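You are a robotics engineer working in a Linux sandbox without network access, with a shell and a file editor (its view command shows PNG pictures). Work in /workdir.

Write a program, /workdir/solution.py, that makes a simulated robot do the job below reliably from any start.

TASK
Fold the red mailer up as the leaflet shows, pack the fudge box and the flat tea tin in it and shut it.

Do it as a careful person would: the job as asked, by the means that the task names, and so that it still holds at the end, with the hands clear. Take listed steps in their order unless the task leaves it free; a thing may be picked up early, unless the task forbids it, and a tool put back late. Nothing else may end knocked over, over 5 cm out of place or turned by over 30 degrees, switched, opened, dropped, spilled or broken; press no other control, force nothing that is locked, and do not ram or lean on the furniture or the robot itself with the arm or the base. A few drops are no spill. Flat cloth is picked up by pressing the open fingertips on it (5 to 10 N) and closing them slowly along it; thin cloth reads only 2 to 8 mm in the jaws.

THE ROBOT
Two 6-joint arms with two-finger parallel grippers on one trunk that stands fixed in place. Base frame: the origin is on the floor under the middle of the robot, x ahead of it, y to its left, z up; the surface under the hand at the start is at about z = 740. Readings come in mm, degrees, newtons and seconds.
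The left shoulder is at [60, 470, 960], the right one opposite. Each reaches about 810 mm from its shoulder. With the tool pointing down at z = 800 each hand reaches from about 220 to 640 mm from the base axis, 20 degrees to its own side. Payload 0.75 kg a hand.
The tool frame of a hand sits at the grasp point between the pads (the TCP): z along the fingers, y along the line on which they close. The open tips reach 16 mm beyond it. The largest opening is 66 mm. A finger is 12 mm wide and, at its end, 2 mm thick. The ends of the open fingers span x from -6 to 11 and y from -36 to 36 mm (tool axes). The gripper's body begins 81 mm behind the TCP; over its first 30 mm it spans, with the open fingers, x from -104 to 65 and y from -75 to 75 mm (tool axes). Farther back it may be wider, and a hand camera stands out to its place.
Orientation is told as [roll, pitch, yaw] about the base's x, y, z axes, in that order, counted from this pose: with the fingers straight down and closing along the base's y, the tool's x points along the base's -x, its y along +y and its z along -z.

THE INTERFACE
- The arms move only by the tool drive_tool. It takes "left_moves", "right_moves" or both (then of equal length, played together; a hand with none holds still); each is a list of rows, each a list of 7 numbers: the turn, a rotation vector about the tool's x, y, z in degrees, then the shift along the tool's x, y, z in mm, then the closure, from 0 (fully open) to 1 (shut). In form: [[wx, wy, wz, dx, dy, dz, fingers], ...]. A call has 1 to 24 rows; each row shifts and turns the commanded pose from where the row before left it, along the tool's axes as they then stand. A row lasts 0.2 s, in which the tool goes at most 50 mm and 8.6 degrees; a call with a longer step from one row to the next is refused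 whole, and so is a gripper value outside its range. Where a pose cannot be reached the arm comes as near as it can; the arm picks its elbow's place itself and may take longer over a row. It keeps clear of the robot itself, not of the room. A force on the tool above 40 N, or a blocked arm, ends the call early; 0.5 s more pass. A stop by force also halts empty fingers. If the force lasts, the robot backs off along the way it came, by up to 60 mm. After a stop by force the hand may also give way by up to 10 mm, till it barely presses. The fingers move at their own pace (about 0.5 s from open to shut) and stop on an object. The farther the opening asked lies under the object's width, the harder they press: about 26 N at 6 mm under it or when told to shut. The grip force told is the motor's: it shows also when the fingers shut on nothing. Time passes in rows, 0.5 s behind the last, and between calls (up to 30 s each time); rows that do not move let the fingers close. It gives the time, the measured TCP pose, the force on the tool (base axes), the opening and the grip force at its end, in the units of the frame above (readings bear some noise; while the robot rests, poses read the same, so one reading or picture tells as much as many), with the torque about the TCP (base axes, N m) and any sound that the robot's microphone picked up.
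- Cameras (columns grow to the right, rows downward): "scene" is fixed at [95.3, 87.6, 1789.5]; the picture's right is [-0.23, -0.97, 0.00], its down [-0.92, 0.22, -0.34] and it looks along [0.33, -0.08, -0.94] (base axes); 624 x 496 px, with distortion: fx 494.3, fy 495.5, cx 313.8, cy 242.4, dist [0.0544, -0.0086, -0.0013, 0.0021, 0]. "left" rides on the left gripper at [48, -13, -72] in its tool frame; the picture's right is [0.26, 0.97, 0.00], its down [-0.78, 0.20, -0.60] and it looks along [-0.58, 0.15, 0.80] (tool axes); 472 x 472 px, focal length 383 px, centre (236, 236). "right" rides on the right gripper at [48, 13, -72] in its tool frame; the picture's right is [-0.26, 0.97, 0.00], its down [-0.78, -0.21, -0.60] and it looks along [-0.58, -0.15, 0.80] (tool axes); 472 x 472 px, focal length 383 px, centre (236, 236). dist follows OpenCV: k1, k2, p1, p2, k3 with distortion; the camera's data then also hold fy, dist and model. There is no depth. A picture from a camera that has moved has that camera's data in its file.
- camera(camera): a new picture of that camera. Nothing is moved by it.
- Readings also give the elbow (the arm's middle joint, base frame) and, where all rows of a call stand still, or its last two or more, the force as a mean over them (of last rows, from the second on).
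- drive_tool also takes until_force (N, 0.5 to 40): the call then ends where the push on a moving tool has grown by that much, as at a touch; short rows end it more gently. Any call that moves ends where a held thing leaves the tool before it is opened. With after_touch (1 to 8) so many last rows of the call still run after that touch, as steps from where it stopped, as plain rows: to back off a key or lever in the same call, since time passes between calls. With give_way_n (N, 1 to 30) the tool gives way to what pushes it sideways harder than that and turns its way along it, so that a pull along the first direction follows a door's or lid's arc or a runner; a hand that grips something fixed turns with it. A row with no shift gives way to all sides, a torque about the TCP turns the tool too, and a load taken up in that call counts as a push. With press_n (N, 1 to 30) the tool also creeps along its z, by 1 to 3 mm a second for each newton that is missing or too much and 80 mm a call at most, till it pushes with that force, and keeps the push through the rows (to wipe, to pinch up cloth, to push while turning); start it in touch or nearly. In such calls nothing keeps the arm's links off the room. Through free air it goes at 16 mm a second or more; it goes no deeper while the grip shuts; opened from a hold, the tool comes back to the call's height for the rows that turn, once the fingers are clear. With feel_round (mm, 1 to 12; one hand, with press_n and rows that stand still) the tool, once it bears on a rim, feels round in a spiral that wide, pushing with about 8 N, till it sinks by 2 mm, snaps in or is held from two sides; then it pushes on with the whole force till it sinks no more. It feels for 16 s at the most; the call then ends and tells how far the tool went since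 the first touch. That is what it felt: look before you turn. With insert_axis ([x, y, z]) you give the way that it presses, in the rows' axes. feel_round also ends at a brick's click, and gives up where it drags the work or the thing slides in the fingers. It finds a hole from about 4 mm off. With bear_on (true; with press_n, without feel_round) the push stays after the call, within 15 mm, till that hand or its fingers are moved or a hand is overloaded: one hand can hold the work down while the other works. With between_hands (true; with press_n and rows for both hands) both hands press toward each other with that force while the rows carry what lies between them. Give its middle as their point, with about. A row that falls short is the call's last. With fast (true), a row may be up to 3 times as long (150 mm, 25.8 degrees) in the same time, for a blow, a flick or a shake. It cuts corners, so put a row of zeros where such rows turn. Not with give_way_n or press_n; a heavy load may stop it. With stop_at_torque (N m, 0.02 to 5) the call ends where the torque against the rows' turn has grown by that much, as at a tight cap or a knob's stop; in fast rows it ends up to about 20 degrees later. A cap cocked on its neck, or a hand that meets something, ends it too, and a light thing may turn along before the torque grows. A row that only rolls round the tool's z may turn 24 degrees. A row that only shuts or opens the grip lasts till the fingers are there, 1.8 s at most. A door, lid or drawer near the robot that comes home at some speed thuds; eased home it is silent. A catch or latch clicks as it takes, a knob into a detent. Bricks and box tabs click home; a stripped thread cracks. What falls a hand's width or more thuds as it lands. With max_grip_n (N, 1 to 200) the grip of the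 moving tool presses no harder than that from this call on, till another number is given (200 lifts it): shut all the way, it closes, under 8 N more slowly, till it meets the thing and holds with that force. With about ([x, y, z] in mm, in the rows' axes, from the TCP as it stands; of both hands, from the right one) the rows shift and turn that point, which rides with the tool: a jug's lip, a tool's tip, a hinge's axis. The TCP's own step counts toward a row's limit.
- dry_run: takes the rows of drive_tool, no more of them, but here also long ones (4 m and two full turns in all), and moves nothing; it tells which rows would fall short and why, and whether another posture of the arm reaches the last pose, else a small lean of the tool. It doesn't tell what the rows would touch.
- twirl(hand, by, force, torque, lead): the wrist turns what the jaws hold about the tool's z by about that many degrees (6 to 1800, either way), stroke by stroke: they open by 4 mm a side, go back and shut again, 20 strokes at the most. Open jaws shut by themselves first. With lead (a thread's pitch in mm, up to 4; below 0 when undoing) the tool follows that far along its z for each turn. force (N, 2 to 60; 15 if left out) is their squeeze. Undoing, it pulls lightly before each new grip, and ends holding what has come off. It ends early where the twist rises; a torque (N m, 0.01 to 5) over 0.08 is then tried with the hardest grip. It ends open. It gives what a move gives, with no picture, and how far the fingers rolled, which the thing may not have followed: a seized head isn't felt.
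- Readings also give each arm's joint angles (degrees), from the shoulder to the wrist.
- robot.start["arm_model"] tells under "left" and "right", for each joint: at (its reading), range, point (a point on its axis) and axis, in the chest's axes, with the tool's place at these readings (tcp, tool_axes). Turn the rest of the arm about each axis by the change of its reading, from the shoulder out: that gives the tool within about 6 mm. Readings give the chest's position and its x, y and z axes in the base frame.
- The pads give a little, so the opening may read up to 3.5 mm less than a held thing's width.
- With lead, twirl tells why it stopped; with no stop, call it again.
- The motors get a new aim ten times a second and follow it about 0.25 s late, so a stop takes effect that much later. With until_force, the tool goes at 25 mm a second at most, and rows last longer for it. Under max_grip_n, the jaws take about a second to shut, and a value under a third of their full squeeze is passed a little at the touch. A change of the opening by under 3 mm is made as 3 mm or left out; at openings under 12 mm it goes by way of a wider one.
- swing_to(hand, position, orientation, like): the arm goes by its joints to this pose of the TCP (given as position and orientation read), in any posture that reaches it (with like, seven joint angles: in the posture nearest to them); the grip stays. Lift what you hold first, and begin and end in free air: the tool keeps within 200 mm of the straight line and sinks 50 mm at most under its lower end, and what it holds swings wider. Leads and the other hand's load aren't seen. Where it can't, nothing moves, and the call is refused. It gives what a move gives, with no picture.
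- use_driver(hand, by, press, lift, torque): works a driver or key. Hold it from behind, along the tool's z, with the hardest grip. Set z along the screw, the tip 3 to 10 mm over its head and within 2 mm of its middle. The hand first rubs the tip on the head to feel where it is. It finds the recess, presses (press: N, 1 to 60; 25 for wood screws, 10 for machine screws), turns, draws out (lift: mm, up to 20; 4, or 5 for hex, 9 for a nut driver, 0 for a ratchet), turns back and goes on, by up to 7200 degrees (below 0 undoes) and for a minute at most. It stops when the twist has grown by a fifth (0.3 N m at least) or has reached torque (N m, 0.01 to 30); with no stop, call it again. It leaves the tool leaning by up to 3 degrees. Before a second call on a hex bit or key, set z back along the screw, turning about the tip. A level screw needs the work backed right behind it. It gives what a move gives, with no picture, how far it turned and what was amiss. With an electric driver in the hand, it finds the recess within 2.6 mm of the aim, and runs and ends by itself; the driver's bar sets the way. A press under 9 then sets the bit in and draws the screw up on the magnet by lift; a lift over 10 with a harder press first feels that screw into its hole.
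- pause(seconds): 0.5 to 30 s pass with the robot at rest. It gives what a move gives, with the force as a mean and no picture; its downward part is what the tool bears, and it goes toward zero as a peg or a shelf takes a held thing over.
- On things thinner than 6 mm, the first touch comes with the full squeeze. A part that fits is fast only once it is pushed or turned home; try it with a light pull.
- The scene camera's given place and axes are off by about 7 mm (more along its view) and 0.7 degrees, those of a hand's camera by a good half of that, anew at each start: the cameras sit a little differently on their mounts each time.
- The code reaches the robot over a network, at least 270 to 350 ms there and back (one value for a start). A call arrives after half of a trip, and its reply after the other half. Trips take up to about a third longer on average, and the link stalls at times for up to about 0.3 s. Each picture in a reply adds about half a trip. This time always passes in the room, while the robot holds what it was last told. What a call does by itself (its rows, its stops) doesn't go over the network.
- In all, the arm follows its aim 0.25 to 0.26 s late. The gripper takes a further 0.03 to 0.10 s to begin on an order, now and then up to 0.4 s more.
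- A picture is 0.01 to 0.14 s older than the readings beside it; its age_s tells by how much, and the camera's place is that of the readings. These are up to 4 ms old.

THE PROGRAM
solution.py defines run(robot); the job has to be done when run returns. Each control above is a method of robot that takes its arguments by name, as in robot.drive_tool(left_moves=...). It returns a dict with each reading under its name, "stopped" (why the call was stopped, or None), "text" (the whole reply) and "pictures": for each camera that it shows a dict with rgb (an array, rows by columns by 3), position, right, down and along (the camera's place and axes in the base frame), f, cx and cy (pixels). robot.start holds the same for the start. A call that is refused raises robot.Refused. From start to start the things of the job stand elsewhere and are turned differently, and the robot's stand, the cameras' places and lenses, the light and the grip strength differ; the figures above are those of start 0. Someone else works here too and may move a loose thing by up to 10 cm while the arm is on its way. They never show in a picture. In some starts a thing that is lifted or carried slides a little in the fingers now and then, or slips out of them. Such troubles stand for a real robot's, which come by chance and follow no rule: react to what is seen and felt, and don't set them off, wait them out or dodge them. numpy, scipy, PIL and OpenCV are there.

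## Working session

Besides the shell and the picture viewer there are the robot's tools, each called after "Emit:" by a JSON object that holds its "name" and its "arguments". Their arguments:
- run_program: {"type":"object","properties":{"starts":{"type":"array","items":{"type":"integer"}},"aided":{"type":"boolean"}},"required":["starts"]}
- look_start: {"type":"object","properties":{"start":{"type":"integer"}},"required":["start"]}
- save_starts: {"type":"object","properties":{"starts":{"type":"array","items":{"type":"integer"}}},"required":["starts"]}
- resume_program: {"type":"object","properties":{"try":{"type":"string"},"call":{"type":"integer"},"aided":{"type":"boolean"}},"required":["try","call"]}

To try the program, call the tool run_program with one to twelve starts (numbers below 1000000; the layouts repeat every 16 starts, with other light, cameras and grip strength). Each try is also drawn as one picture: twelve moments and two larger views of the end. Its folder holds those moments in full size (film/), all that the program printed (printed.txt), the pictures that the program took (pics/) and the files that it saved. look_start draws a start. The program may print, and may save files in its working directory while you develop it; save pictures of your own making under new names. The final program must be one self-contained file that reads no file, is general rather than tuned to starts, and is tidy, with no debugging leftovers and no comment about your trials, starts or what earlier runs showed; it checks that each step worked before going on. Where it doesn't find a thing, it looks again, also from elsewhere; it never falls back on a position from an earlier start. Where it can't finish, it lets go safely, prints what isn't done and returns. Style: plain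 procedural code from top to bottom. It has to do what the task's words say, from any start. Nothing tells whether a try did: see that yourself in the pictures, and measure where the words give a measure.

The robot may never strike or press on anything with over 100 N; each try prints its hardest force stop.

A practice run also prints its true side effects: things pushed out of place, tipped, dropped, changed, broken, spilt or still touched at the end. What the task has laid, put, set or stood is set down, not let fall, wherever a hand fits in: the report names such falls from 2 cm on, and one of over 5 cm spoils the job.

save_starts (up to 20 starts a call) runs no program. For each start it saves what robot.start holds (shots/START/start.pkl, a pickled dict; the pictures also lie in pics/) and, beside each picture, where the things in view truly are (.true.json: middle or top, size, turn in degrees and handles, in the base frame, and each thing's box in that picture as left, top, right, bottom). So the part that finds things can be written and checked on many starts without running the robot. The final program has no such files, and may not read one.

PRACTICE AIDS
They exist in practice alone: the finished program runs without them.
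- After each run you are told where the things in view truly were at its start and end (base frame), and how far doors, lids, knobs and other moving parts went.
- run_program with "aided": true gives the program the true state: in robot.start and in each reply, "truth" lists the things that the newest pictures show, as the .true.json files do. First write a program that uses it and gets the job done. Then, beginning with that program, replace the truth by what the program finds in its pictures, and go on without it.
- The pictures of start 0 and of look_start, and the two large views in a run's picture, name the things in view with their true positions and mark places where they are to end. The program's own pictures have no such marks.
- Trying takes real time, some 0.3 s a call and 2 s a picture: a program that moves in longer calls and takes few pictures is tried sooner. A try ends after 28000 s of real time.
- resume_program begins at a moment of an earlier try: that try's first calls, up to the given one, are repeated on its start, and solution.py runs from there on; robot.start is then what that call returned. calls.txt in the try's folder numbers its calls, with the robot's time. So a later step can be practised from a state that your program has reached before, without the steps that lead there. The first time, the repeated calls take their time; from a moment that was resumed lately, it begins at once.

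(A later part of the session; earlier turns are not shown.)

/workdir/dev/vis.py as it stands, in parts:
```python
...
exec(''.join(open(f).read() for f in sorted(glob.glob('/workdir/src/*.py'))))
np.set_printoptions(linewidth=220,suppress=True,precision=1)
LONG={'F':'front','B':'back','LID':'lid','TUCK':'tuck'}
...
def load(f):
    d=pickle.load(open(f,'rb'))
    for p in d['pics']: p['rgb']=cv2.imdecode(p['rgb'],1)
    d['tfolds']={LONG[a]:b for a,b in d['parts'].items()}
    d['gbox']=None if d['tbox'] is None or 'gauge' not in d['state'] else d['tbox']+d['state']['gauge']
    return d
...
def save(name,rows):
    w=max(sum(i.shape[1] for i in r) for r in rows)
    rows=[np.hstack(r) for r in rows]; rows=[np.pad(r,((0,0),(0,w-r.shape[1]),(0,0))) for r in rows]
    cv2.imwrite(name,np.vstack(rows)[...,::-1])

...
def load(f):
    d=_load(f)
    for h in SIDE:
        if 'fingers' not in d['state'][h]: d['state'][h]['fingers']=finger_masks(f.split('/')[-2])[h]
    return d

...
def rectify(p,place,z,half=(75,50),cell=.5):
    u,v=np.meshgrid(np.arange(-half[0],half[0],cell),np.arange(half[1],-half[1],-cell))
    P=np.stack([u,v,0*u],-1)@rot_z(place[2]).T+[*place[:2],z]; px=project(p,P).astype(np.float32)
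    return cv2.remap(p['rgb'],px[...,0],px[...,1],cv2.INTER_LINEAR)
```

```bash
cd /workdir/runs; for s in 0 4 6 7 12 13 14 15; do echo "== $s"; grep -h '\*\*' 053_start$s/log.txt | cut -c7-110; done
```

```text
== 0
38 fudge scene top 757.0 0.80 [392.2 415.1 245.4] [398.0, 407.0, 748.0] -116.0
39 flat  scene top 757.0 0.89 [ 395.8 -283.6   57.8] [391.0, -290.0, 748.0] 57.0
42 flat  right top 757.0 0.87 [ 396.1 -283.4   57.8] [391.0, -290.0, 748.0] 57.0
44 flat  right top 757.0 0.80 [ 395.7 -284.1  237.8] [391.0, -290.0, 748.0] 57.0
53 flat  scene top 757.0 0.86 [ 390.2 -385.6   43.1] [384.0, -392.0, 748.0] 42.0
416 fudge scene top 760.0 0.27 [407.9 -51.3   5.7] [398.0, 407.0, 748.0] -116.0
417 fudge left top 760.0 0.39 [385.3  -1.7 274.9] [398.0, 407.0, 748.0] -116.0
418 fudge right top 760.0 0.36 [407.7  32.9 361.1] [398.0, 407.0, 748.0] -116.0
421 fudge scene top 757.0 0.80 [392.2 415.  245.3] [398.0, 407.0, 748.0] -116.0
431 fudge left top 757.0 0.84 [393.4 412.5 245.4] [398.0, 407.0, 748.0] -116.0
433 fudge left top 757.0 0.79 [393.3 412.4 245.3] [398.0, 407.0, 748.0] -116.0
453 fudge scene top 760.0 0.83 [388.5  -2.4 270.7] [388.0, -8.0, 751.0] -90.0
454 flat  scene top 777.0 0.53 [383.    4.6 270.7] [384.0, -392.0, 748.0] 42.0
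455 flat  left top 777.0 0.63 [386.9  12.2 271. ] [384.0, -392.0, 748.0] 42.0
== 4
40 fudge scene top 757.0 0.86 [314.8 315.7  43.2] [315.0, 317.0, 748.0] 43.0
43 fudge left top 757.0 0.88 [315.4 315.1  43. ] [315.0, 317.0, 748.0] 43.0
45 fudge left top 757.0 0.84 [315.5 315.3  43.1] [315.0, 317.0, 748.0] 43.0
54 fudge scene top 757.0 0.88 [324.4 383.8 416.1] [325.0, 385.0, 748.0] 56.0
55 flat  scene top 757.0 0.95 [ 384.6 -287.4   26.3] [387.0, -285.0, 748.0] -154.0
57 flat  right top 757.0 0.96 [ 383.4 -287.4  206.4] [387.0, -285.0, 748.0] -154.0
59 flat  right top 757.0 0.93 [ 383.7 -287.5  206.4] [387.0, -285.0, 748.0] -154.0
67 flat  scene top 757.0 0.94 [ 379.7 -386.4  192. ] [382.0, -384.0, 748.0] -168.0
362 fudge scene top 760.0 0.17 [398.4  31.9 360.7] [325.0, 385.0, 748.0] 56.0
363 fudge left top 760.0 0.38 [381.8 -12.  275.8] [325.0, 385.0, 748.0] 56.0
364 fudge right top 760.0 0.31 [399.5  30.9   1.1] [325.0, 385.0, 748.0] 56.0
367 fudge scene top 757.0 0.88 [324.4 383.8 416.1] [325.0, 385.0, 748.0] 56.0
377 fudge left top 757.0 0.88 [324.7 382.9  56. ] [325.0, 385.0, 748.0] 56.0
379 fudge left top 757.0 0.85 [324.8 383.   56. ] [325.0, 385.0, 748.0] 56.0
398 fudge scene top 760.0 0.82 [380.5  -2.2 452.7] [382.0, 0.0, 751.0] 93.0
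399 flat  scene top 777.0 0.52 [374.3   1.5  92.7] [382.0, -384.0, 748.0] -168.0
400 flat  left top 777.0 0.64 [378.9  11.5 272.5] [382.0, -384.0, 748.0] -168.0
== 6
39 fudge scene top 757.0 0.82 [297.8 356.5 267.6] [300.0, 352.0, 748.0] -93.0
40 flat  scene top 757.0 0.79 [ 227.8 -391.2  465.5] [224.0, -394.0, 748.0] 105.0
338 fudge scene top 760.0 0.10 [402.9  29.7 169.9] [300.0, 352.0, 748.0] -93.0
339 fudge left top 760.0 0.29 [382.8  -9.3 279.4] [300.0, 352.0, 748.0] -93.0
340 fudge right top 760.0 0.22 [406.1  34.4 365.5] [300.0, 352.0, 748.0] -93.0
343 fudge scene top 757.0 0.83 [297.8 356.6 267.6] [300.0, 352.0, 748.0] -93.0
353 fudge left top 757.0 0.78 [297.4 354.3 267.5] [300.0, 352.0, 748.0] -93.0
355 fudge left top 757.0 0.71 [278.3 406.1 265.4] [281.0, 404.0, 748.0] -95.0
369 fudge scene top 760.0 0.10 [403.2  28.1 523.6] [281.0, 404.0, 748.0] -95.0
370 fudge left top 760.0 0.30 [386.1 -10.4 279.6] [281.0, 404.0, 748.0] -95.0
371 fudge right top 760.0 0.22 [404.3  31.2   1.3] [281.0, 404.0, 748.0] -95.0
374 fudge scene top 757.0 0.82 [279.3 409.  265.2] [281.0, 404.0, 748.0] -95.0
384 fudge left top 757.0 0.78 [278.4 406.4 265.3] [281.0, 404.0, 748.0] -95.0
386 fudge left top 757.0 0.69 [278.3 406.4 265.3] [281.0, 404.0, 748.0] -95.0
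405 fudge scene top 760.0 0.81 [389.5   7.4 264.6] [389.0, 3.0, 751.0] -96.0
417 flat  scene top 777.0 0.53 [388.9  -2.5 272.8] [224.0, -394.0, 748.0] 105.0
418 flat  left top 777.0 0.59 [392.7  11.4 273.1] [224.0, -394.0, 748.0] 105.0
== 7
40 fudge scene top 757.0 0.82 [257.1 393.3 277.6] [254.0, 391.0, 748.0] -82.0
41 flat  scene top 757.0 0.95 [ 280.1 -298.3   83.2] [283.0, -297.0, 748.0] 84.0
44 flat  right top 757.0 0.92 [ 280.3 -297.1  262.9] [283.0, -297.0, 748.0] 84.0
46 flat  right top 757.0 0.88 [ 280.9 -296.4  262.6] [283.0, -297.0, 748.0] 84.0
55 flat  scene top 757.0 0.93 [ 327.4 -383.2  423.7] [331.0, -382.0, 748.0] 64.0
384 fudge scene top 760.0 0.24 [394.5  27.7 116.7] [254.0, 391.0, 748.0] -82.0
385 fudge left top 760.0 0.39 [380.8   3.5 274.9] [254.0, 391.0, 748.0] -82.0
386 fudge right top 760.0 0.41 [380.7   9.  270.2] [254.0, 391.0, 748.0] -82.0
389 fudge scene top 757.0 0.83 [257.  393.4 277.5] [254.0, 391.0, 748.0] -82.0
399 fudge left top 757.0 0.79 [258.3 391.8 277.7] [254.0, 391.0, 748.0] -82.0
401 fudge left top 757.0 0.69 [258.3 391.6 277.6] [254.0, 391.0, 748.0] -82.0
419 fudge scene top 760.0 0.81 [382.1  -2.  270. ] [382.0, -1.0, 751.0] -89.0
420 flat  scene top 777.0 0.51 [377.5   2.8 270.2] [331.0, -382.0, 748.0] 64.0
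421 flat  left top 777.0 0.62 [380.9  14.8  90.4] [331.0, -382.0, 748.0] 64.0
== 12
42 fudge scene top 757.0 0.83 [347.2 415.3 465.1] [351.0, 414.0, 748.0] 106.0
43 flat  scene top 757.0 0.94 [ 351.7 -399.   118.2] [360.0, -397.0, 748.0] 118.0
443 fudge scene top 760.0 0.14 [400.5  21.1 360. ] [351.0, 414.0, 748.0] 106.0
444 fudge left top 760.0 0.21 [400.1 -36.1 537.1] [351.0, 414.0, 748.0] 106.0
445 fudge right top 760.0 0.27 [405.6  26.1   2.6] [351.0, 414.0, 748.0] 106.0
448 fudge scene top 757.0 0.83 [347.2 415.2 105.2] [351.0, 414.0, 748.0] 106.0
458 fudge left top 757.0 0.83 [348.4 412.  465.4] [351.0, 414.0, 748.0] 106.0
460 fudge left top 757.0 0.71 [348.6 411.3 105.2] [351.0, 414.0, 748.0] 106.0
479 fudge scene top 760.0 0.83 [383.7 -10.6  89.7] [389.0, -9.0, 751.0] 90.0
480 flat  scene top 777.0 0.54 [378.   -7.6 269.6] [360.0, -397.0, 748.0] 118.0
481 flat  left top 777.0 0.64 [381.7   6.7 269.8] [360.0, -397.0, 748.0] 118.0
== 13
40 fudge scene top 757.0 0.82 [265.6 355.  508.2] [269.0, 352.0, 748.0] 148.0
41 flat  scene top 757.0 0.94 [ 349.7 -319.3  291.8] [351.0, -321.0, 748.0] 112.0
44 flat  right top 757.0 0.95 [ 348.6 -318.5  292.1] [351.0, -321.0, 748.0] 112.0
46 flat  right top 757.0 0.38 [ 312.5 -314.2   48.2] [420.0, -360.0, 748.0] 113.0
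60 flat  scene top 757.0 0.93 [ 418.4 -358.3  113.4] [420.0, -360.0, 748.0] 113.0
339 fudge scene top 760.0 0.19 [401.  -40.1 387.1] [269.0, 352.0, 748.0] 148.0
340 fudge left top 760.0 0.35 [381.2   3.1 276.5] [269.0, 352.0, 748.0] 148.0
341 fudge right top 760.0 0.39 [375.8  11.7 444.2] [269.0, 352.0, 748.0] 148.0
344 fudge scene top 757.0 0.82 [265.5 355.  508.2] [269.0, 352.0, 748.0] 148.0
353 fudge left top 757.0 0.78 [266.2 354.  148.4] [269.0, 352.0, 748.0] 148.0
355 fudge left top 757.0 0.78 [265.9 353.9 508.4] [269.0, 352.0, 748.0] 148.0
374 fudge scene top 760.0 0.84 [383.5   1.4 270.8] [386.0, -1.0, 751.0] -89.0
375 flat  scene top 777.0 0.54 [380.6   8.  270.8] [420.0, -360.0, 748.0] 113.0
376 flat  left top 777.0 0.64 [381.6  13.7 271. ] [420.0, -360.0, 748.0] 113.0
== 14
39 fudge scene top 757.0 0.64 [422.4 330.1   9.4] [428.0, 331.0, 748.0] 9.0
40 flat  scene top 757.0 0.93 [ 419.  -260.3  128.2] [418.0, -258.0, 748.0] -52.0
43 flat  right top 757.0 0.95 [ 416.9 -259.3  308.4] [418.0, -258.0, 748.0] -52.0
45 flat  right top 757.0 0.30 [ 376.  -253.4  203.5] [482.0, -194.0, 748.0] -52.0
59 flat  scene top 757.0 0.84 [ 482.7 -195.9  307.5] [482.0, -194.0, 748.0] -52.0
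62 flat  right top 757.0 0.91 [ 481.2 -195.2  308. ] [482.0, -194.0, 748.0] -52.0
64 flat  right top 757.0 0.85 [ 481.1 -195.   487.6] [482.0, -194.0, 748.0] -52.0
73 flat  scene top 757.0 0.93 [ 438.9 -383.2  108.3] [438.0, -381.0, 748.0] -72.0
369 fudge scene top 760.0 0.09 [412.   34.2   2.7] [428.0, 331.0, 748.0] 9.0
370 fudge left top 760.0 0.16 [415.6 -28.    5.3] [428.0, 331.0, 748.0] 9.0
371 fudge right top 760.0 0.22 [407.4  31.2 364. ] [428.0, 331.0, 748.0] 9.0
374 fudge scene top 757.0 0.65 [422.2 330.1   9.3] [428.0, 331.0, 748.0] 9.0
383 fudge left top 757.0 0.65 [428.9 329.6 369.3] [428.0, 331.0, 748.0] 9.0
385 fudge left top 757.0 0.48 [429.4 329.9 369.3] [428.0, 331.0, 748.0] 9.0
398 fudge scene top 760.0 0.16 [407.9  48.1 529.3] [428.0, 331.0, 748.0] 9.0
399 fudge left top 760.0 0.13 [415.2 -28.7 371. ] [428.0, 331.0, 748.0] 9.0
400 fudge right top 760.0 0.24 [404.9  30.3   3.4] [428.0, 331.0, 748.0] 9.0
403 fudge scene top 757.0 0.65 [422.2 330.    9.3] [428.0, 331.0, 748.0] 9.0
412 fudge left top 757.0 0.65 [428.9 329.5 369.3] [428.0, 331.0, 748.0] 9.0
414 fudge left top 757.0 0.48 [430.4 330.2 369.5] [428.0, 331.0, 748.0] 9.0
427 fudge scene top 760.0 0.11 [406.   23.3 175.4] [428.0, 331.0, 748.0] 9.0
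428 fudge left top 760.0 0.16 [413.4 -28.5 365.9] [428.0, 331.0, 748.0] 9.0
429 fudge right top 760.0 0.21 [419.7  29.8 361.3] [428.0, 331.0, 748.0] 9.0
432 fudge scene top 757.0 0.65 [422.2 330.1 369.2] [428.0, 331.0, 748.0] 9.0
441 fudge left top 757.0 0.65 [428.7 329.6   9.2] [428.0, 331.0, 748.0] 9.0
443 fudge left top 757.0 0.48 [429.5 330.1 369.4] [428.0, 331.0, 748.0] 9.0
456 fudge scene top 760.0 0.13 [402.6  22.2 358.2] [428.0, 331.0, 748.0] 9.0
457 fudge left top 760.0 0.17 [414.5 -29.1 364. ] [428.0, 331.0, 748.0] 9.0
458 fudge right top 760.0 0.21 [406.4  30.9 364.3] [428.0, 331.0, 748.0] 9.0
461 fudge scene top 757.0 0.65 [422.2 330.1 369.2] [428.0, 331.0, 748.0] 9.0
470 fudge left top 757.0 0.62 [424.4 328.8 369.2] [428.0, 331.0, 748.0] 9.0
472 fudge left top 757.0 0.51 [400.1 324.5 369.2] [428.0, 331.0, 748.0] 9.0
485 fudge scene top 760.0 0.11 [403.2  28.1   3.4] [428.0, 331.0, 748.0] 9.0
486 fudge left top 760.0 0.10 [413.  -28.  368.6] [428.0, 331.0, 748.0] 9.0
487 fudge right top 760.0 0.20 [405.1  30.3   3.4] [428.0, 331.0, 748.0] 9.0
490 fudge scene top 757.0 0.65 [422.3 330.1 369.2] [428.0, 331.0, 748.0] 9.0
499 fudge left top 757.0 0.65 [428.7 329.6 369.2] [428.0, 331.0, 748.0] 9.0
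501 fudge left top 757.0 0.48 [430.3 330.1   8.7] [428.0, 331.0, 748.0] 9.0
== 15
40 fudge scene top 757.0 0.87 [383.  334.8 202.2] [386.0, 332.0, 748.0] -158.0
41 flat  scene top 757.0 0.94 [ 345.3 -433.5  343.9] [349.0, -436.0, 748.0] -16.0
371 fudge scene top 760.0 0.35 [379.   29.2 266.8] [386.0, 332.0, 748.0] -158.0
372 fudge left top 760.0 0.36 [381.9   2.1  93. ] [386.0, 332.0, 748.0] -158.0
373 fudge right top 760.0 0.28 [404.9  29.6   0.9] [386.0, 332.0, 748.0] -158.0
376 fudge scene top 757.0 0.87 [383.  334.8 202. ] [386.0, 332.0, 748.0] -158.0
386 fudge left top 757.0 0.86 [383.6 333.3 201.6] [386.0, 332.0, 748.0] -158.0
388 fudge left top 757.0 0.77 [384.1 332.9 201.2] [386.0, 332.0, 748.0] -158.0
407 fudge scene top 760.0 0.84 [387.1  -1.3 269.4] [391.0, -3.0, 751.0] -91.0
408 flat  scene top 777.0 0.55 [383.9   2.8  89.6] [349.0, -436.0, 748.0] -16.0
409 flat  left top 777.0 0.63 [384.2  13.2  89.3] [349.0, -436.0, 748.0] -16.0
```

```bash
cd /workdir; sed -i 's/^np.set_printoptions(linewidth=220,suppress=True,precision=1)$/np.set_printoptions(linewidth=220,suppress=True,precision=1)\nDEBUG={}\ndef say_fit(**k): DEBUG.update(k)/' dev/vis.py; cat > /tmp/a.py <<'EOF'
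exec(open('/workdir/dev/vis.py').read())
rows=[]
for run,ns,pl in (('053_start14',(374,383,385),(428.9,329.6,9.3)),('053_start7',(389,399,401),(258.3,391.8,277.7))):
    r=[];r2=[]
    for n in ns:
        d=load(f'/workdir/runs/{run}/v{n:03d}.set'); p=d['pics'][0]; r.append(rectify(p,pl,757))
        if p['name']!='scene': r2.append(cv2.resize(p['rgb'],(200,200)))
    rows.append(r+r2)
save('/tmp/m.png',rows)
EOF
python3 /tmp/a.py; cd runs; grep -v '\*\*' 053_start10/log.txt | cut -c1-200 | head -70
```

```text
   .. blank [ 364.2  -98.1 -137.2] [ 364.2  -98.1 -137.3]
   .. misfit [0.4 0.8 0.5 1.4 0.9 0.6 0.8 0.6 0.7 0.8 0.9 0.6 1.1 0.8 1.1 1.1 0.8]
[42 97s] above l:[-239.  -358.3   33.4] e[ 0.5 -3.  -2.6] F[-1.  1.  1.] |  box 366 -89 741 yaw -137 tilt 0
[44 100s] around l:[-237.  -356.2    3.2] e[ 2.8 -3.2 -2.8] F[ 0. -1.  1.] |  box 366 -89 741 yaw -137 tilt 0
[45 102s] grip 51.1 l:[-237.4 -355.9    3.1] e[ 2.4 -2.9 -2.9] F[ 1. -2.  5.] |  box 366 -89 741 yaw -137 tilt 0
[49 111s] aside l:[-300.4 -369.3   76.1] e[-0.6 -0.6  0.1] F[ 0. -0. -3.] |  box 366 -89 741 yaw -137 tilt 0
[52 121s] DONE moving the fudge box aside |  box 366 -89 741 yaw -137 tilt 0
[53 121s] DONE moving the flat tea tin aside |  box 366 -89 741 yaw -137 tilt 0
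   ~~ 58 agree 0.84 box [ 363.5  -89.4 -136.9] err [0. 0. 0.] 
   ~~ 65 agree 0.92 box [ 365.4  -87.9 -137.2] err [-0.3  0.  -0.2] 
   !! 66 stopped in row 5 (right hand): the force on the tool passed its limit at 40 N (the readings are from after the stop); the commanded pose is now the me
[66 163s] AGAIN standing the front wall up a move was stopped (stopped in row 5 (right hand): the force on the tool passed its limit at 40 N (the readings are from after the stop); the commanded pose 
   ~~ 77 agree 0.85 box [ 360.7  -77.4 -134.2] err [-0.   0.2 -0.3] 
   ~~ 84 agree 0.93 box [ 363.3  -79.3 -134.9] err [-0.8  0.1  0. ] 
   !! 85 stopped in row 6 (right hand): the force on the tool passed its limit at 40 N (the readings are from after the stop); the commanded pose is now the me
[85 216s] AGAIN standing the front wall up a move was stopped (stopped in row 6 (right hand): the force on the tool passed its limit at 40 N (the readings are from after the stop); the commanded pose 
   ~~ 96 agree 0.84 box [ 360.7  -63.3 -132. ] err [ 0.1  0.6 -0.1] 
   ~~ 103 agree 0.91 box [ 363.1  -65.8 -132.5] err [-0.7  0.7  0.3] 
   !! 104 stopped in row 5 (right hand): the force on the tool passed its limit at 40 N (the readings are from after the stop); the commanded pose is now the me
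[104 269s] AGAIN standing the front wall up a move was stopped (stopped in row 5 (right hand): the force on the tool passed its limit at 40 N (the readings are from after the stop); the commanded pose
   ~~ 115 agree 0.85 box [ 359.8  -54.5 -129.9] err [-0.3  0.2 -0. ] 
   ~~ 122 agree 0.92 box [ 360.7  -56.2 -130.1] err [-0.7  0.3 -0.2] 
   !! 123 stopped in row 6 (right hand): the force on the tool passed its limit at 40 N (the readings are from after the stop); the commanded pose is now the me
[123 322s] AGAIN standing the front wall up a move was stopped (stopped in row 6 (right hand): the force on the tool passed its limit at 40 N (the readings are from after the stop); the commanded pose
   ~~ 134 agree 0.84 box [ 358.1  -38.4 -127.4] err [-0.7  0.2  0.4] 
   ~~ 141 agree 0.88 box [ 361.5  -41.1 -128.3] err [-0.1  0.5 -0.4] 
[142 380s] shoved l:[-116.5   17.4    4. ] e[0.7 4.7 0.2] F[-3. 10. 15.] r:[120.3  11.5   5.2] e[ 4.1 -1.7  1.4] F[  2. -11.  18.] |  box 344 11 741 yaw -84 tilt 0
   ~~ 150 agree 0.84 box [341.6  10.1 -83.6] err [-0.4  1.   0.2] 
[152 408s] resync l:[-117.5   11.6   71.8] e[ -0.5  -1.2 -12. ] F[ 0. -0.  1.] |  box 344 10 742 yaw -84 tilt 0
   ~~ 158 agree 0.87 box [342.   10.3 -83.6] err [0.1 1.2 0.3] 
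[159 425s] shoved l:[-120.8   11.6    4.3] e[-3.5 -1.1  0.5] F[-0.  5.  7.] r:[121.2  11.5   5. ] e[ 4.9 -1.7  1.3] F[  2. -11.  16.] |  box 338 10 741 yaw -78 tilt 0
   ~~ 167 agree 0.86 box [334.7  10.1 -77.6] err [-0.4  1.4  0.3] 
[171 461s] hold l:[-22.3  -5.9   5.1] e[-1.9 -2.   0.2] F[-4. -2. 29.] |  box 337 9 741 yaw -78 tilt 0
   ~~ 173 agree 0.87 box [334.9   9.4 -77.5] err [-0.3  0.8  0.3] 
[177 474s] table r:[145.3 -70.2   2.1] e[ 8.5 -5.1  2.1] F[ 8. -8. 21.] |  box 337 9 741 yaw -78 tilt 0
[178 476s] edge r:[132.3 -69.5   2.3] e[ 0.5 -4.5  2.3] F[ 6. -3.  4.] |  box 337 9 741 yaw -78 tilt 0
[179 479s] top r:[ 96.4 -70.4  38.8] e[14.  -6.3 -8.5] F[ 4. -3.  1.] | Rfe=77 box 338 9 741 yaw -78 tilt 0
   ~~ 185 agree 0.90 box [335.    9.3 -77.4] err [-0.3  0.7  0.4] Rfe=40(40)
[189 506s] around r:[102.2 -94.6  10.4] e[ 8.9 -1.2  0.9] F[ 9. -6. 11.] | Rfe=40 box 338 9 741 yaw -78 tilt 0
[190 513s] grip 1.9 r:[ 95.6 -94.7  11.9] e[ 2.2 -1.4  2.4] F[ 4. -4.  9.] | Rfe=38 box 338 9 741 yaw -78 tilt 0
[191 517s] 60 r:[ 99.2 -73.1  40.4] e[ 4.2 -4.7  0.2] F[-3. -2.  2.] | F=53 Rfe=26 box 337 8 741 yaw -78 tilt 0
[195 543s] over r:[ 99.4 -20.9  30.6] e[ 4.7 -3.1  3.5] F[ 3. -5. 20.] | F=145 Lfe=-24 Rfe=-24 box 353 10 743 yaw -86 tilt 1
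[196 547s] back r:[103.8 -47.8  41.9] e[ 7.8 -1.5 -1.3] F[-1.  4. -0.] | F=98 Lfe=-10 Rfe=3 Rout=2 box 347 4 745 yaw -84 tilt 2
   ~~ 205 agree 0.84 box [344.8   4.9 -84.1] err [ 0.1  1.5 -0.2] F=87 Rfe=3(3)
[205 572s] DONE standing the front wall up | Lfe=-10 Rfe=3 box 347 4 742 yaw -84 tilt 0
[208 590s] grip r:[ 39.4 -56.7  40.6] e[ 7.4 -3.2 -1.8] F[-1. -1.  9.] | F=83 Lfe=-10 Rfe=3 box 346 4 742 yaw -85 tilt 0
[210 595s] carried r:[ 38.9 -56.3 110. ] e[ 6.9 -2.8 -2.4] F[ 1.  0. -2.] | F=83 Lfe=-10 Rfe=3 box 335 9 742 yaw -78 tilt 0
   ~~ 215 agree 0.85 box [332.7   9.7 -77.6] err [-0.4  1.2  0.2] 
[219 625s] hold l:[-23.4  -6.3   5. ] e[-3.  -2.4  0.1] F[-3. -1. 27.] | F=83 Lfe=-10 Rfe=3 box 336 8 741 yaw -78 tilt 0
   ~~ 221 agree 0.83 box [333.    8.5 -77.5] err [-0.3  0.7  0.4] 
[225 638s] table r:[145.2  60.2   1.7] e[ 8.4 -4.8  1.7] F[  8. -11.  20.] | F=83 Lfe=-10 Rfe=3 box 336 8 741 yaw -78 tilt 0
[226 639s] edge r:[133.8  60.7   2. ] e[ 2.  -4.3  2. ] F[ 8. -4.  7.] | F=83 Lfe=-10 Rfe=3 box 336 8 741 yaw -78 tilt 0
[227 643s] top r:[96.  60.7 36.7] e[ 13.1  -4.5 -11.7] F[ 4. -6.  1.] | F=83 Lfe=-10 Rbe=77 Rfe=3 box 336 8 741 yaw -78 tilt 0
   ~~ 233 agree 0.86 box [333.3   7.9 -77.4] err [-0.4  0.4  0.4] Rbe=40(39)
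[239 676s] around r:[94.7 93.2 10. ] e[ 1.2 -0.3  1.5] F[ 2. -4.  3.] | F=83 Lfe=-10 Rbe=39 box 336 8 741 yaw -78 tilt 0
[240 678s] grip 1.9 r:[93.4 95.3  9.7] e[-0.   1.8  1.1] F[ 3. -4.  4.] | F=83 Lfe=-10 Rbe=40 box 336 8 741 yaw -78 tilt 0
[241 682s] 60 r:[99.2 68.5 37.4] e[ 4.3  0.  -2.8] F[1. 4. 2.] | B=52 F=83 Lfe=-10 Rbe=26 box 334 6 741 yaw -79 tilt 0
   !! 242 stopped in row 3 (left hand): the force on the tool passed its limit at 40 N (the readings are from after the stop); the commanded pose is now the mea
[242 683s] AGAIN standing the back wall up a move was stopped (stopped in row 3 (left hand): the force on the tool passed its limit at 40 N (the readings are from after the stop); the commanded pose i
   ~~ 256 agree 0.61 box [320.    6.6 -81.2] err [-6.8  0.2 -0.2] F=99(83) B=0 Lfe=0(-10) Lin=6(0) Rout=6(-0)
[259 747s] grip r:[ 33.2 -47.1  39.3] e[ 1.2 -2.3 -2.7] F[-1.  0.  1.] | B=26 F=83 Lfe=-10 Rbe=39 Rfe=3 box 340 9 764 yaw -79 tilt 26
[259 747s] AGAIN standing the back wall up the right hand has missed the front wall | B=26 F=83 Lfe=-10 Rbe=39 Rfe=3 box 340 9 764 yaw -79 tilt 26
   ~~ 269 agree 0.59 box [331.    9.  -78.5] err [-6.7  0.1  0.4] F=98(83) Lfe=-0(-10) Rout=5(-0)
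[269 767s] AGAIN standing the back wall up the mailer does not look as it should | F=83 Lfe=-10 Rbe=39 Rfe=3 box 340 9 764 yaw -79 tilt 26
   ~~ 276 agree 0.60 box [330.8   8.9 -78.5] err [-6.8 -0.   0.4] F=98(83) Lfe=-0(-10) Rout=6(-0)
[276 786s] AGAIN standing the back wall up the mailer does not look as it should | F=83 Lfe=-10 Rbe=39 Rfe=3 box 340 9 764 yaw -79 tilt 26
   ~~ 283 agree 0.59 box [330.8   9.  -78.5] err [-6.8  0.1  0.3] F=98(83) Lfe=-0(-10) Lin=6(0) Rout=6(-0)
[283 807s] AGAIN standing the back wall up the mailer does not look as it should | F=83 Lfe=-10 Rbe=39 Rfe=3 box 340 9 764 yaw -79 tilt 26
```

View /tmp/m.png

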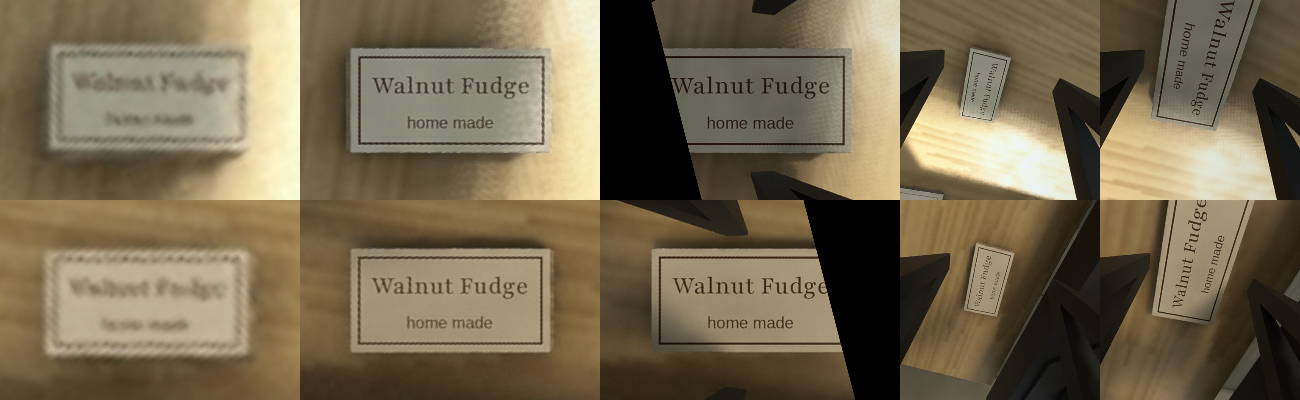

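```bash
cd /workdir/runs; for d in 052_start* 053_start*; do echo "$d $(grep -h misfit $d/log.txt | tail -1 | cut -c14-) :: $(grep -E '\] (hold|shoved) ' $d/log.txt | sed -E 's/\|.*//; s/^\[[0-9]+ [0-9]+s\] //; s/([lr]):\[[^]]*\] e\[[^]]*\] F\[ *[^ ]+ +[^ ]+ +([^ ]+)\.\]/\1\2/g; s/hold //; s/shoved /S/' | tr -d '\n')"; done; grep -B3 -A3 '!!' 053_start0/log.txt | cut -c1-180; sed -n 64,68p 053_start10/calls.txt | cut -c1-300
```

```text
052_start1  :: Sl6 r12 l22 l22 l22 r30 l15 r16 r20 l20 l21 r19 r19 
052_start11  :: Sl14 r16 Sl5 r14 l23 l21 l25 r27 l19 r15 r21 l20 l16 r21 r21 
052_start12  :: Sl6 r11 Sl7 r12 l26 l26 
052_start2  :: Sl13 r7 Sl15 r9 l26 l23 l27 r30 l15 r14 r18 l23 l18 r22 r21 
052_start3  :: Sl16 r13 Sl6 r14 l28 l24 l24 r31 l15 r15 r24 l21 l20 r20 r19 
052_start5  :: Sl16 r5 l25 l23 l25 r22 l14 r21 r20 l22 l19 r17 r20 
052_start8  :: Sl4 r14 Sl7 r14 l23 l23 l25 r26 l16 r17 r16 r18 l23 l18 r20 r17 
052_start9  :: Sl16 r4 Sl14 r7 l17 l19 l28 r24 l16 r16 r22 l22 l22 r21 r18 
053_start0 [0.3 0.9 0.5 1.1 0.6 0.6 0.5 0.5 1.  0.5 1.  0.6 0.4 0.4 0.4 0.4] :: Sl7 r14 Sl6 r19 Sl8 r20 Sl12 r19 l28 l30 l31 r28 l18 r20 r20 l25 r20 r20 
053_start10 [0.4 0.8 0.5 1.4 0.9 0.6 0.8 0.6 0.7 0.8 0.9 0.6 1.1 0.8 1.1 1.1 0.8] :: Sl15 r18 Sl7 r16 l29 l27 
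053_start12 [0.4 0.8 0.5 0.7 0.5 0.7 0.7 1.2 0.9 0.6 0.8 0.8 0.6 0.7 2.5 1.4 0.7] :: Sl4 r11 Sl5 r12 l24 l28 l26 l24 l19 l26 r25 l15 r18 r17 l18 r20 r16 
053_start13 [0.4 1.  0.6 0.5 0.6 0.6 0.5 0.5 0.6 0.9 0.6 1.2 0.7 1.3 0.8 0.5 0.4] :: l27 l20 l21 r27 l14 r19 r21 l16 r18 r17 
053_start14 [0.3 0.8 0.9 0.5 0.5 0.9 1.1 0.6 0.6 1.  0.8 0.7 0.6 0.6 0.9 0.7] :: Sl6 r12 l23 l20 l26 r31 l20 r17 r16 r18 r17 r15 r15 
053_start15 [ 0.3  0.8  0.7 31.8 48.   0.9  0.6  0.7  0.9  0.8  0.5  0.7  0.6  0.6  1.   0.8  0.8] :: Sl4 r11 Sl5 r10 Sl7 r12 l22 l32 l25 r19 l14 r18 r18 l22 r22 r16 r18 r20 r22 r15 
053_start4 [ 0.3  0.7  0.7  0.7  0.8  0.7  0.4  0.5  0.5  0.9  0.5  0.8  0.8 15.   0.5  0.5  0.4] :: Sl6 r14 l24 l28 l28 r26 l17 r20 r20 l20 r20 r21 
053_start6 [ 0.4  0.7  0.5 29.6  0.6  0.7  0.4  0.6  0.5  0.9  1.   0.7  0.8  0.9  1.5  0.9] :: Sl11 r9 l28 l21 l26 r29 l18 r16 r19 r17 l19 r20 r14 
053_start7 [0.3 1.  0.6 0.5 0.6 1.1 0.7 0.6 0.6 0.6 0.7 0.6 0.5 1.  0.8 0.6 0.7] :: Sl14 r4 Sl13 r8 Sl14 r8 l24 l25 l25 r28 l14 r16 r24 l21 r21 r17 
[68 175s] shoved l:[ 40.9 -84.    4.1] e[ 3.5 -4.2  0.3] F[-4.  1.  7.] r:[-18.7 150.    5. ] e[0.1 2.1 1.2] F[ 9.  2. 14.] |  box 384 63 742 yaw -171 tilt 0
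   ~~ 76 agree 0.85 box [ 383.8   68.3 -169.5] err [-1.2 -0.8 -0.2] 
   ~~ 83 agree 0.87 box [ 385.1   70.3 -169.3] err [-1.6 -0.7 -0. ] 
   !! 84 stopped in row 9 (right hand): the force on the tool passed its limit at 40 N (the readings are from after the stop); the commanded pose is now the me
[84 220s] AGAIN standing the front wall up a move was stopped (stopped in row 9 (right hand): the force on the tool passed its limit at 40 N (the readings are from after the stop);
   ~~ 95 agree 0.84 box [ 365.2   63.2 -166.2] err [-1.1 -1.   0. ] 
   ~~ 102 agree 0.84 box [ 365.4   63.6 -166. ] err [-1.2 -1.2  0.2] 
--
[528 1546s] shut (0, 38, -10) 31 30.9 l:[-15.2  34.  172.1] e[-1.2 -2.7 -8.3] F[-2. -3.  2.] | B=90 F=90 LID=-7 Lin=86 Ltop=93 Lwing=89 Rfe=90 Rin=87 Rout=90 Rtop=93 Rwing=87 TUCK=
[529 1547s] shut (2, 62, -12) 38 38.4 l:[-15.4  22.4 165.8] e[-1.4 -2.9 -5.9] F[-0. -1.  4.] | B=90 F=90 Lin=86 Ltop=93 Lwing=89 Rfe=90 Rin=87 Rout=90 Rtop=93 Rwing=87 TUCK=87 box 
[530 1550s] shut (10, 84, -12) 38 38.4 l:[-15.6   6.9 154.6] e[-1.6 -1.3 -2.5] F[4. 3. 2.] | B=91 F=90 LID=7 Lin=86 Ltop=93 Lwing=89 Rfe=90 Rin=87 Rout=90 Rtop=93 Rwing=87 TUCK=97 
   !! 531 stopped in row 9 (left hand): the held thing left the tool; the commanded pose is now the measured one
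[532 1554s] shut (24, 98, -6) 32 31.3 l:[-15.5 -11.7 133. ] e[-1.5 -0.1 -4.9] F[-2. -2.  6.] | B=91 F=90 LID=23 Lin=86 Ltop=93 Lwing=89 Rfe=90 Rin=87 Rout=90 Rtop=93 Rwing=87 TUCK=
[533 1557s] shut (38, 110, 0) 34 32.0 l:[-15.6 -28.9 115.3] e[-1.6 -4.4 -1.4] F[2. 0. 7.] | B=91 F=90 LID=39 Lin=86 Ltop=93 Lwing=89 Rfe=90 Rin=87 Rout=90 Rtop=93 Rwing=88 TUCK=113
[534 1559s] shut (48, 117, 5) 35 34.0 l:[-15.1 -39.   91.8] e[-1.1 -8.7 -9.7] F[-4. -5.  9.] | F=90 LID=59 Lfe=89 Lin=86 Ltop=93 Lwing=89 Rfe=90 Rin=87 Rout=90 Rtop=93 Rwing=89 TUC
64 160.0 s drive_tool
65 160.3 s camera
66 162.8 s drive_tool
67 163.9 s drive_tool
68 167.7 s drive_tool
```

```bash
cd /workdir/runs; grep -E '\] (table|edge|top) |~~.*Rfe|~~.*Rbe|misfit|blank' 053_start12/log.txt | cut -c1-150 | head -32; grep -E '\] (shut \(|press \(|hold)|~~' 053_start15/log.txt | cut -c1-130 | tail -75 | head -34
```

```text
   .. blank [ 368.2  -66.4 -101.8] [ 368.2  -66.4 -101.8]
   .. misfit [0.4 0.8 0.5 0.7 0.5 0.7 0.7 1.2 0.9 0.6 0.8 0.8 0.6 0.7 2.5 1.4 0.7]
[92 242s] table r:[141.8 -70.8   0.2] e[ 5.  -5.8  0.2] F[ 7. -6. 16.] |  box 342 10 741 yaw -78 tilt 0
[93 243s] edge r:[131.4 -71.1   0.4] e[-0.4 -6.1  0.4] F[ 7. -4.  2.] |  box 342 10 741 yaw -78 tilt 0
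[94 247s] top r:[ 90.4 -71.2  42.3] e[ 8.8 -5.8 -6.3] F[ 3. -2.  0.] | Rfe=8 box 342 10 741 yaw -78 tilt 0
   ~~ 100 agree 0.87 box [336.8   9.2 -78. ] err [0.3 0.4 0.6] Rfe=7(8)
[120 316s] table r:[140.9 -69.5   0.2] e[ 4.1 -4.5  0.2] F[ 4. -3. 14.] | Rfe=8 box 342 11 741 yaw -78 tilt 0
[121 318s] edge r:[130.6 -69.5   0.6] e[-1.2 -4.5  0.6] F[ 6. -3.  1.] | Rfe=8 box 342 11 741 yaw -78 tilt 0
[122 321s] top r:[ 89.8 -71.1  43. ] e[ 9.1 -5.7 -5.6] F[ 3. -2.  1.] | Rfe=24 box 342 11 741 yaw -78 tilt 0
   ~~ 128 agree 0.91 box [336.3  10.  -78. ] err [0.3 0.3 0.5] Rfe=24(24)
[148 390s] table r:[141.6 -68.3   0. ] e[ 4.8 -3.3  0. ] F[ 4. -4. 13.] | Rfe=14 box 342 11 741 yaw -78 tilt 0
[149 391s] edge r:[127.2 -70.1   1.8] e[-4.6 -5.1  1.8] F[ 4. -2.  2.] | Rfe=19 box 342 11 741 yaw -78 tilt 0
[150 395s] top r:[ 87.  -69.8  42.6] e[ 9.1 -4.4 -6.1] F[ 5. -2.  1.] | Rfe=89 box 342 11 741 yaw -78 tilt 0
   ~~ 156 agree 0.91 box [336.2  10.3 -78. ] err [0.2 0.6 0.5] Rfe=46(44)
   ~~ 176 agree 0.89 box [345.1   6.6 -85. ] err [0.7 0.9 0.5] F=87 Rfe=4(4)
[196 551s] table r:[141.7  60.4   0.1] e[ 4.9 -4.6  0.1] F[ 6. -7. 10.] | F=82 Lfe=-10 Rfe=4 box 341 11 741 yaw -77 tilt 0
[197 553s] edge r:[131.6  59.6   0.4] e[-0.2 -5.4  0.4] F[10. -6.  1.] | F=82 Lfe=-10 Rfe=4 box 341 11 741 yaw -77 tilt 0
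[198 556s] top r:[89.5 60.5 42.6] e[ 7.8 -4.7 -5.8] F[ 3. -4.  1.] | F=82 Lfe=-10 Rbe=22 Rfe=4 box 342 11 741 yaw -77 tilt 0
   ~~ 204 agree 0.88 box [336.3  10.  -77. ] err [0.2 0.3 0.5] Rbe=23(22)
[224 626s] table r:[140.9  60.2   0.2] e[ 4.1 -4.8  0.2] F[ 4. -6. 10.] | F=82 Lfe=-10 Rbe=16 Rfe=4 box 342 11 741 yaw -77 tilt 0
[225 628s] edge r:[125.1  59.2   3.2] e[-6.7 -5.8  3.2] F[ 4. -2.  1.] | F=82 Lfe=-10 Rbe=23 Rfe=4 box 342 11 741 yaw -77 tilt 0
[226 631s] top r:[87.  61.9 43. ] e[ 9.1 -3.1 -5.3] F[ 4. -5. -0.] | F=82 Lfe=-10 Rbe=89 Rfe=4 box 342 11 741 yaw -77 tilt 0
   ~~ 232 agree 0.87 box [336.6  10.5 -77.1] err [0.3 0.2 0.5] Rbe=47(45)
   ~~ 255 agree 0.88 box [322.9   3.8 -72.1] err [0.3 0.2 0.5] B=85 Rbe=0(0)
   ~~ 291 agree 0.88 box [380.8  -0.5 -91. ] err [ 0.9 -0.3 -0.3] Rfe=89(88) Rbe=87(86)
[335 986s] table r:[216.4 -33.8  -0. ] e[ 2.7 -3.8  0. ] F[  9. -10.  23.] | B=83 F=89 Lbe=85 Lfe=88 Rbe=86 Rfe=88 box 387 -2 742 yaw -89 tilt 0
[336 987s] edge r:[208.1 -32.2   0.6] e[-0.6 -2.2  0.6] F[ 8. -5.  8.] | B=83 F=90 Lbe=85 Lfe=88 Rbe=86 Rfe=88 box 387 -2 742 yaw -89 tilt 0
[337 993s] top r:[151.6 -33.1  53.7] e[ 8.5 -3.1 -9.8] F[ 5. -2.  1.] | B=83 F=90 Lbe=85 Lfe=88 Rbe=86 Rfe=88 Rin=13 Rout=12 Rtop=59 box 388 -1 742 ya
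[393 1142s] table l:[-216.1  -33.2    0.4] e[-2.4 -3.2  0.5] F[-10.  -7.  22.] | B=89 F=90 Lbe=84 Lfe=88 Rbe=89 Rin=84 Rout=90 Rtop=95 box 389 -3 742 
[394 1144s] edge l:[-206.9  -31.7    0.9] e[ 1.8 -1.7  0.9] F[-13.  -7.  13.] | B=89 F=90 Lbe=84 Lfe=88 Rbe=89 Rin=84 Rout=90 Rtop=95 box 389 -3 742 y
[395 1150s] top l:[-151.2  -33.6   51.1] e[ -8.3  -3.6 -11.5] F[-6. -4.  1.] | B=89 F=90 Lbe=84 Lfe=88 Lin=61 Lout=11 Ltop=18 Rbe=89 Rin=84 Rout=90 Rt
[477 1411s] hold r:[85.3 -4.9 62.1] e[ 1.  -2.7 -2.4] F[ 1.  4. 16.] | B=90 F=90 LID=-3 Lin=89 Ltop=90 Lwing=84 Rfe=90 Rin=89 Rout
   ~~ 479 agree 0.90 box [387.9  -0.6 -91.5] err [ 0.5  0.2 -0.4] 
[482 1427s] shut (0, 38, -10) 31 31.0 l:[-15.4  32.4 176.3] e[-1.4 -4.3 -4.1] F[0. 0. 3.] | B=90 F=90 LID=-3 Lin=89 Ltop=90 Lwing=
[483 1429s] shut (2, 62, -12) 38 39.3 l:[-15.3  22.2 166.1] e[-1.3 -3.1 -5.6] F[-1. -1.  3.] | B=90 F=90 Lin=89 Ltop=90 Lwing=84 R
[484 1432s] shut (10, 84, -12) 38 39.3 l:[-15.7   6.5 155.8] e[-1.7 -1.8 -1.4] F[4. 5. 3.] | B=91 F=90 LID=10 Lin=89 Ltop=90 Lwing
[485 1434s] shut (24, 98, -6) 32 32.0 l:[-15.6 -14.2 138.4] e[-1.6 -2.6  0.5] F[4. 3. 5.] | B=91 F=90 LID=25 Lin=89 Ltop=90 Lwing=
[486 1437s] shut (38, 110, 0) 34 32.0 l:[-15.3 -30.7 116.9] e[-1.3 -6.2  0.2] F[2. 0. 6.] | B=91 F=90 LID=41 Lin=89 Ltop=90 Lwing=
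[487 1439s] shut (48, 117, 5) 35 33.0 l:[-15.2 -36.1 101.7] e[-1.2 -5.8  0.2] F[4. 2. 3.] | F=90 LID=51 Lfe=89 Lin=89 Ltop=90 Lwin
[488 1441s] shut (56, 118, 9) 37 37.0 l:[-15.1 -42.1  90. ] e[-1.1 -7.3  0.4] F[ 3. -1.  8.] | F=90 LID=60 Lfe=89 Lin=89 Ltop=90 L
[489 1443s] shut (63, 115, 11) 42 41.2 l:[-14.2 -44.4  86.5] e[-0.2 -5.3  7.5] F[-1. -2. 11.] | F=90 LID=60 Lfe=89 Lin=89 Ltop=90 
[490 1445s] shut (69, 110, 12) 49 49.8 l:[-13.9 -51.5  66.7] e[ 0.1 -8.7 -2.8] F[-1. -5.  8.] | F=91 LID=76 Lfe=89 Lin=89 Ltop=90 
[491 1447s] press (69, 55, 3) l:[-15.8  -2.6  76.9] e[-1.8 -3.3 -4.2] F[4. 3. 0.] | F=91 LID=74 Lfe=89 Lin=89 Ltop=90 Lwing=88 Rfe
[492 1449s] press (80, 60, 4) l:[-18.1  -8.8  65.5] e[-4.1 -1.5 -6.4] F[1. 2. 6.] | F=91 LID=85 Lfe=89 Lin=89 Ltop=90 Lwing=89 Rfe
[493 1451s] press (90, 64, 6) l:[-17.9  -9.2  63.8] e[-3.9  3.3  2.3] F[-2.  1. 18.] | F=91 LID=86 Lfe=90 Lin=89 Ltop=90 Lwing=89 
   ~~ 502 agree 0.88 box [387.9  -0.7 -91.9] err [ 1.  -0.1  0. ] LID=50(52) TUCK=56(54) Lwing=82(88)
[506 1495s] hold r:[85.3 -6.  62.1] e[ 1.  -3.9 -2.4] F[-0.  1. 18.] | B=91 F=91 LID=51 Lout=90 Ltop=90 Lwing=88 Rin=89 Rout=90 Rt
   ~~ 508 agree 0.86 box [387.8  -0.9 -92.1] err [ 0.9 -0.5 -0.2] Lwing=80(88)
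[511 1511s] shut (0, 38, -10) 31 30.4 l:[-16.5  32.5 172.6] e[-2.5 -4.2 -7.8] F[1. 2. 2.] | B=91 F=91 LID=51 Lout=90 Ltop=90 Lwing
[512 1512s] shut (2, 62, -12) 38 38.3 l:[-16.1  22.4 164. ] e[-2.1 -3.  -7.7] F[0. 0. 1.] | B=91 F=91 LID=51 Lout=90 Ltop=90 Lwing
[513 1515s] shut (10, 84, -12) 38 38.3 l:[-17.3   4.6 147.9] e[-3.3 -3.6 -9.3] F[4. 5. 0.] | B=91 F=91 LID=51 Lout=90 Ltop=90 Lwin
[514 1518s] shut (24, 98, -6) 32 32.3 l:[-19.  -16.8 124.7] e[ -5.   -5.1 -13.2] F[ 5.  4. -0.] | B=91 F=91 LID=51 Lout=90 Ltop=90
[515 1520s] shut (38, 110, 0) 34 32.3 l:[-19.4 -29.3 104.5] e[ -5.4  -4.8 -12.3] F[4. 5. 0.] | B=91 F=91 LID=63 Lout=90 Ltop=90 Lw
[516 1522s] shut (48, 117, 5) 35 35.3 l:[-20.2 -35.2  90. ] e[ -6.2  -5.  -11.5] F[4. 3. 1.] | B=91 F=91 LID=72 Lout=90 Ltop=90 Lw
[517 1524s] shut (56, 118, 9) 37 35.3 l:[-20.1 -39.8  77.3] e[ -6.1  -5.  -12.4] F[5. 3. 0.] | B=91 F=91 LID=80 Lout=90 Ltop=90 Lw
[518 1526s] shut (63, 115, 11) 42 41.2 l:[-20.2 -42.7  71. ] e[-6.2 -3.6 -8. ] F[3. 3. 0.] | B=91 F=91 LID=84 Lout=90 Ltop=90 Lwin
[519 1527s] shut (69, 110, 12) 49 48.2 l:[-19.7 -44.6  65.7] e[-5.7 -1.7 -3.8] F[-4. -1. 14.] | B=91 F=91 LID=87 Lout=90 Ltop=90 L
[520 1529s] press (69, 55, 3) l:[-17.5  -5.6  73.8] e[-3.5 -6.3 -7.4] F[ 5.  3. -0.] | B=91 F=91 LID=78 Lout=90 Ltop=90 Lwing=89 R
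[521 1531s] press (80, 60, 4) l:[-18.5 -10.1  65.8] e[-4.5 -2.7 -6.1] F[1. 2. 6.] | B=91 F=91 LID=85 Lout=90 Ltop=90 Lwing=89 Rout
[522 1533s] press (90, 64, 6) l:[-18.4 -10.2  64. ] e[-4.4  2.3  2.5] F[-5. -0. 15.] | B=91 F=91 LID=86 Lout=90 Ltop=90 Lwing=89 R
   ~~ 531 agree 0.88 box [387.7  -1.4 -92.5] err [ 0.9 -0.6 -0.4] LID=52(54) TUCK=56(54) Lwing=79(88)
[535 1578s] hold r:[85.7 -6.8 62.2] e[ 1.4 -4.6 -2.3] F[-1.  4. 20.] | B=91 F=91 LID=54 Lout=90 Ltop=90 Lwing=88 Rout=90 Rtop=90 R
   ~~ 537 agree 0.88 box [387.6  -2.2 -92.6] err [ 1.  -1.4 -0.6] Lwing=78(88)
[540 1593s] shut (0, 38, -10) 31 30.4 l:[-15.7  31.9 172.7] e[-1.7 -4.8 -7.7] F[0. 1. 1.] | B=91 F=91 LID=53 Lout=90 Ltop=90 Lwing
[541 1595s] shut (2, 62, -12) 38 38.6 l:[-17.   21.5 164.3] e[-3.  -3.8 -7.4] F[1. 0. 2.] | B=91 F=91 LID=53 Lout=90 Ltop=90 Lwing
```

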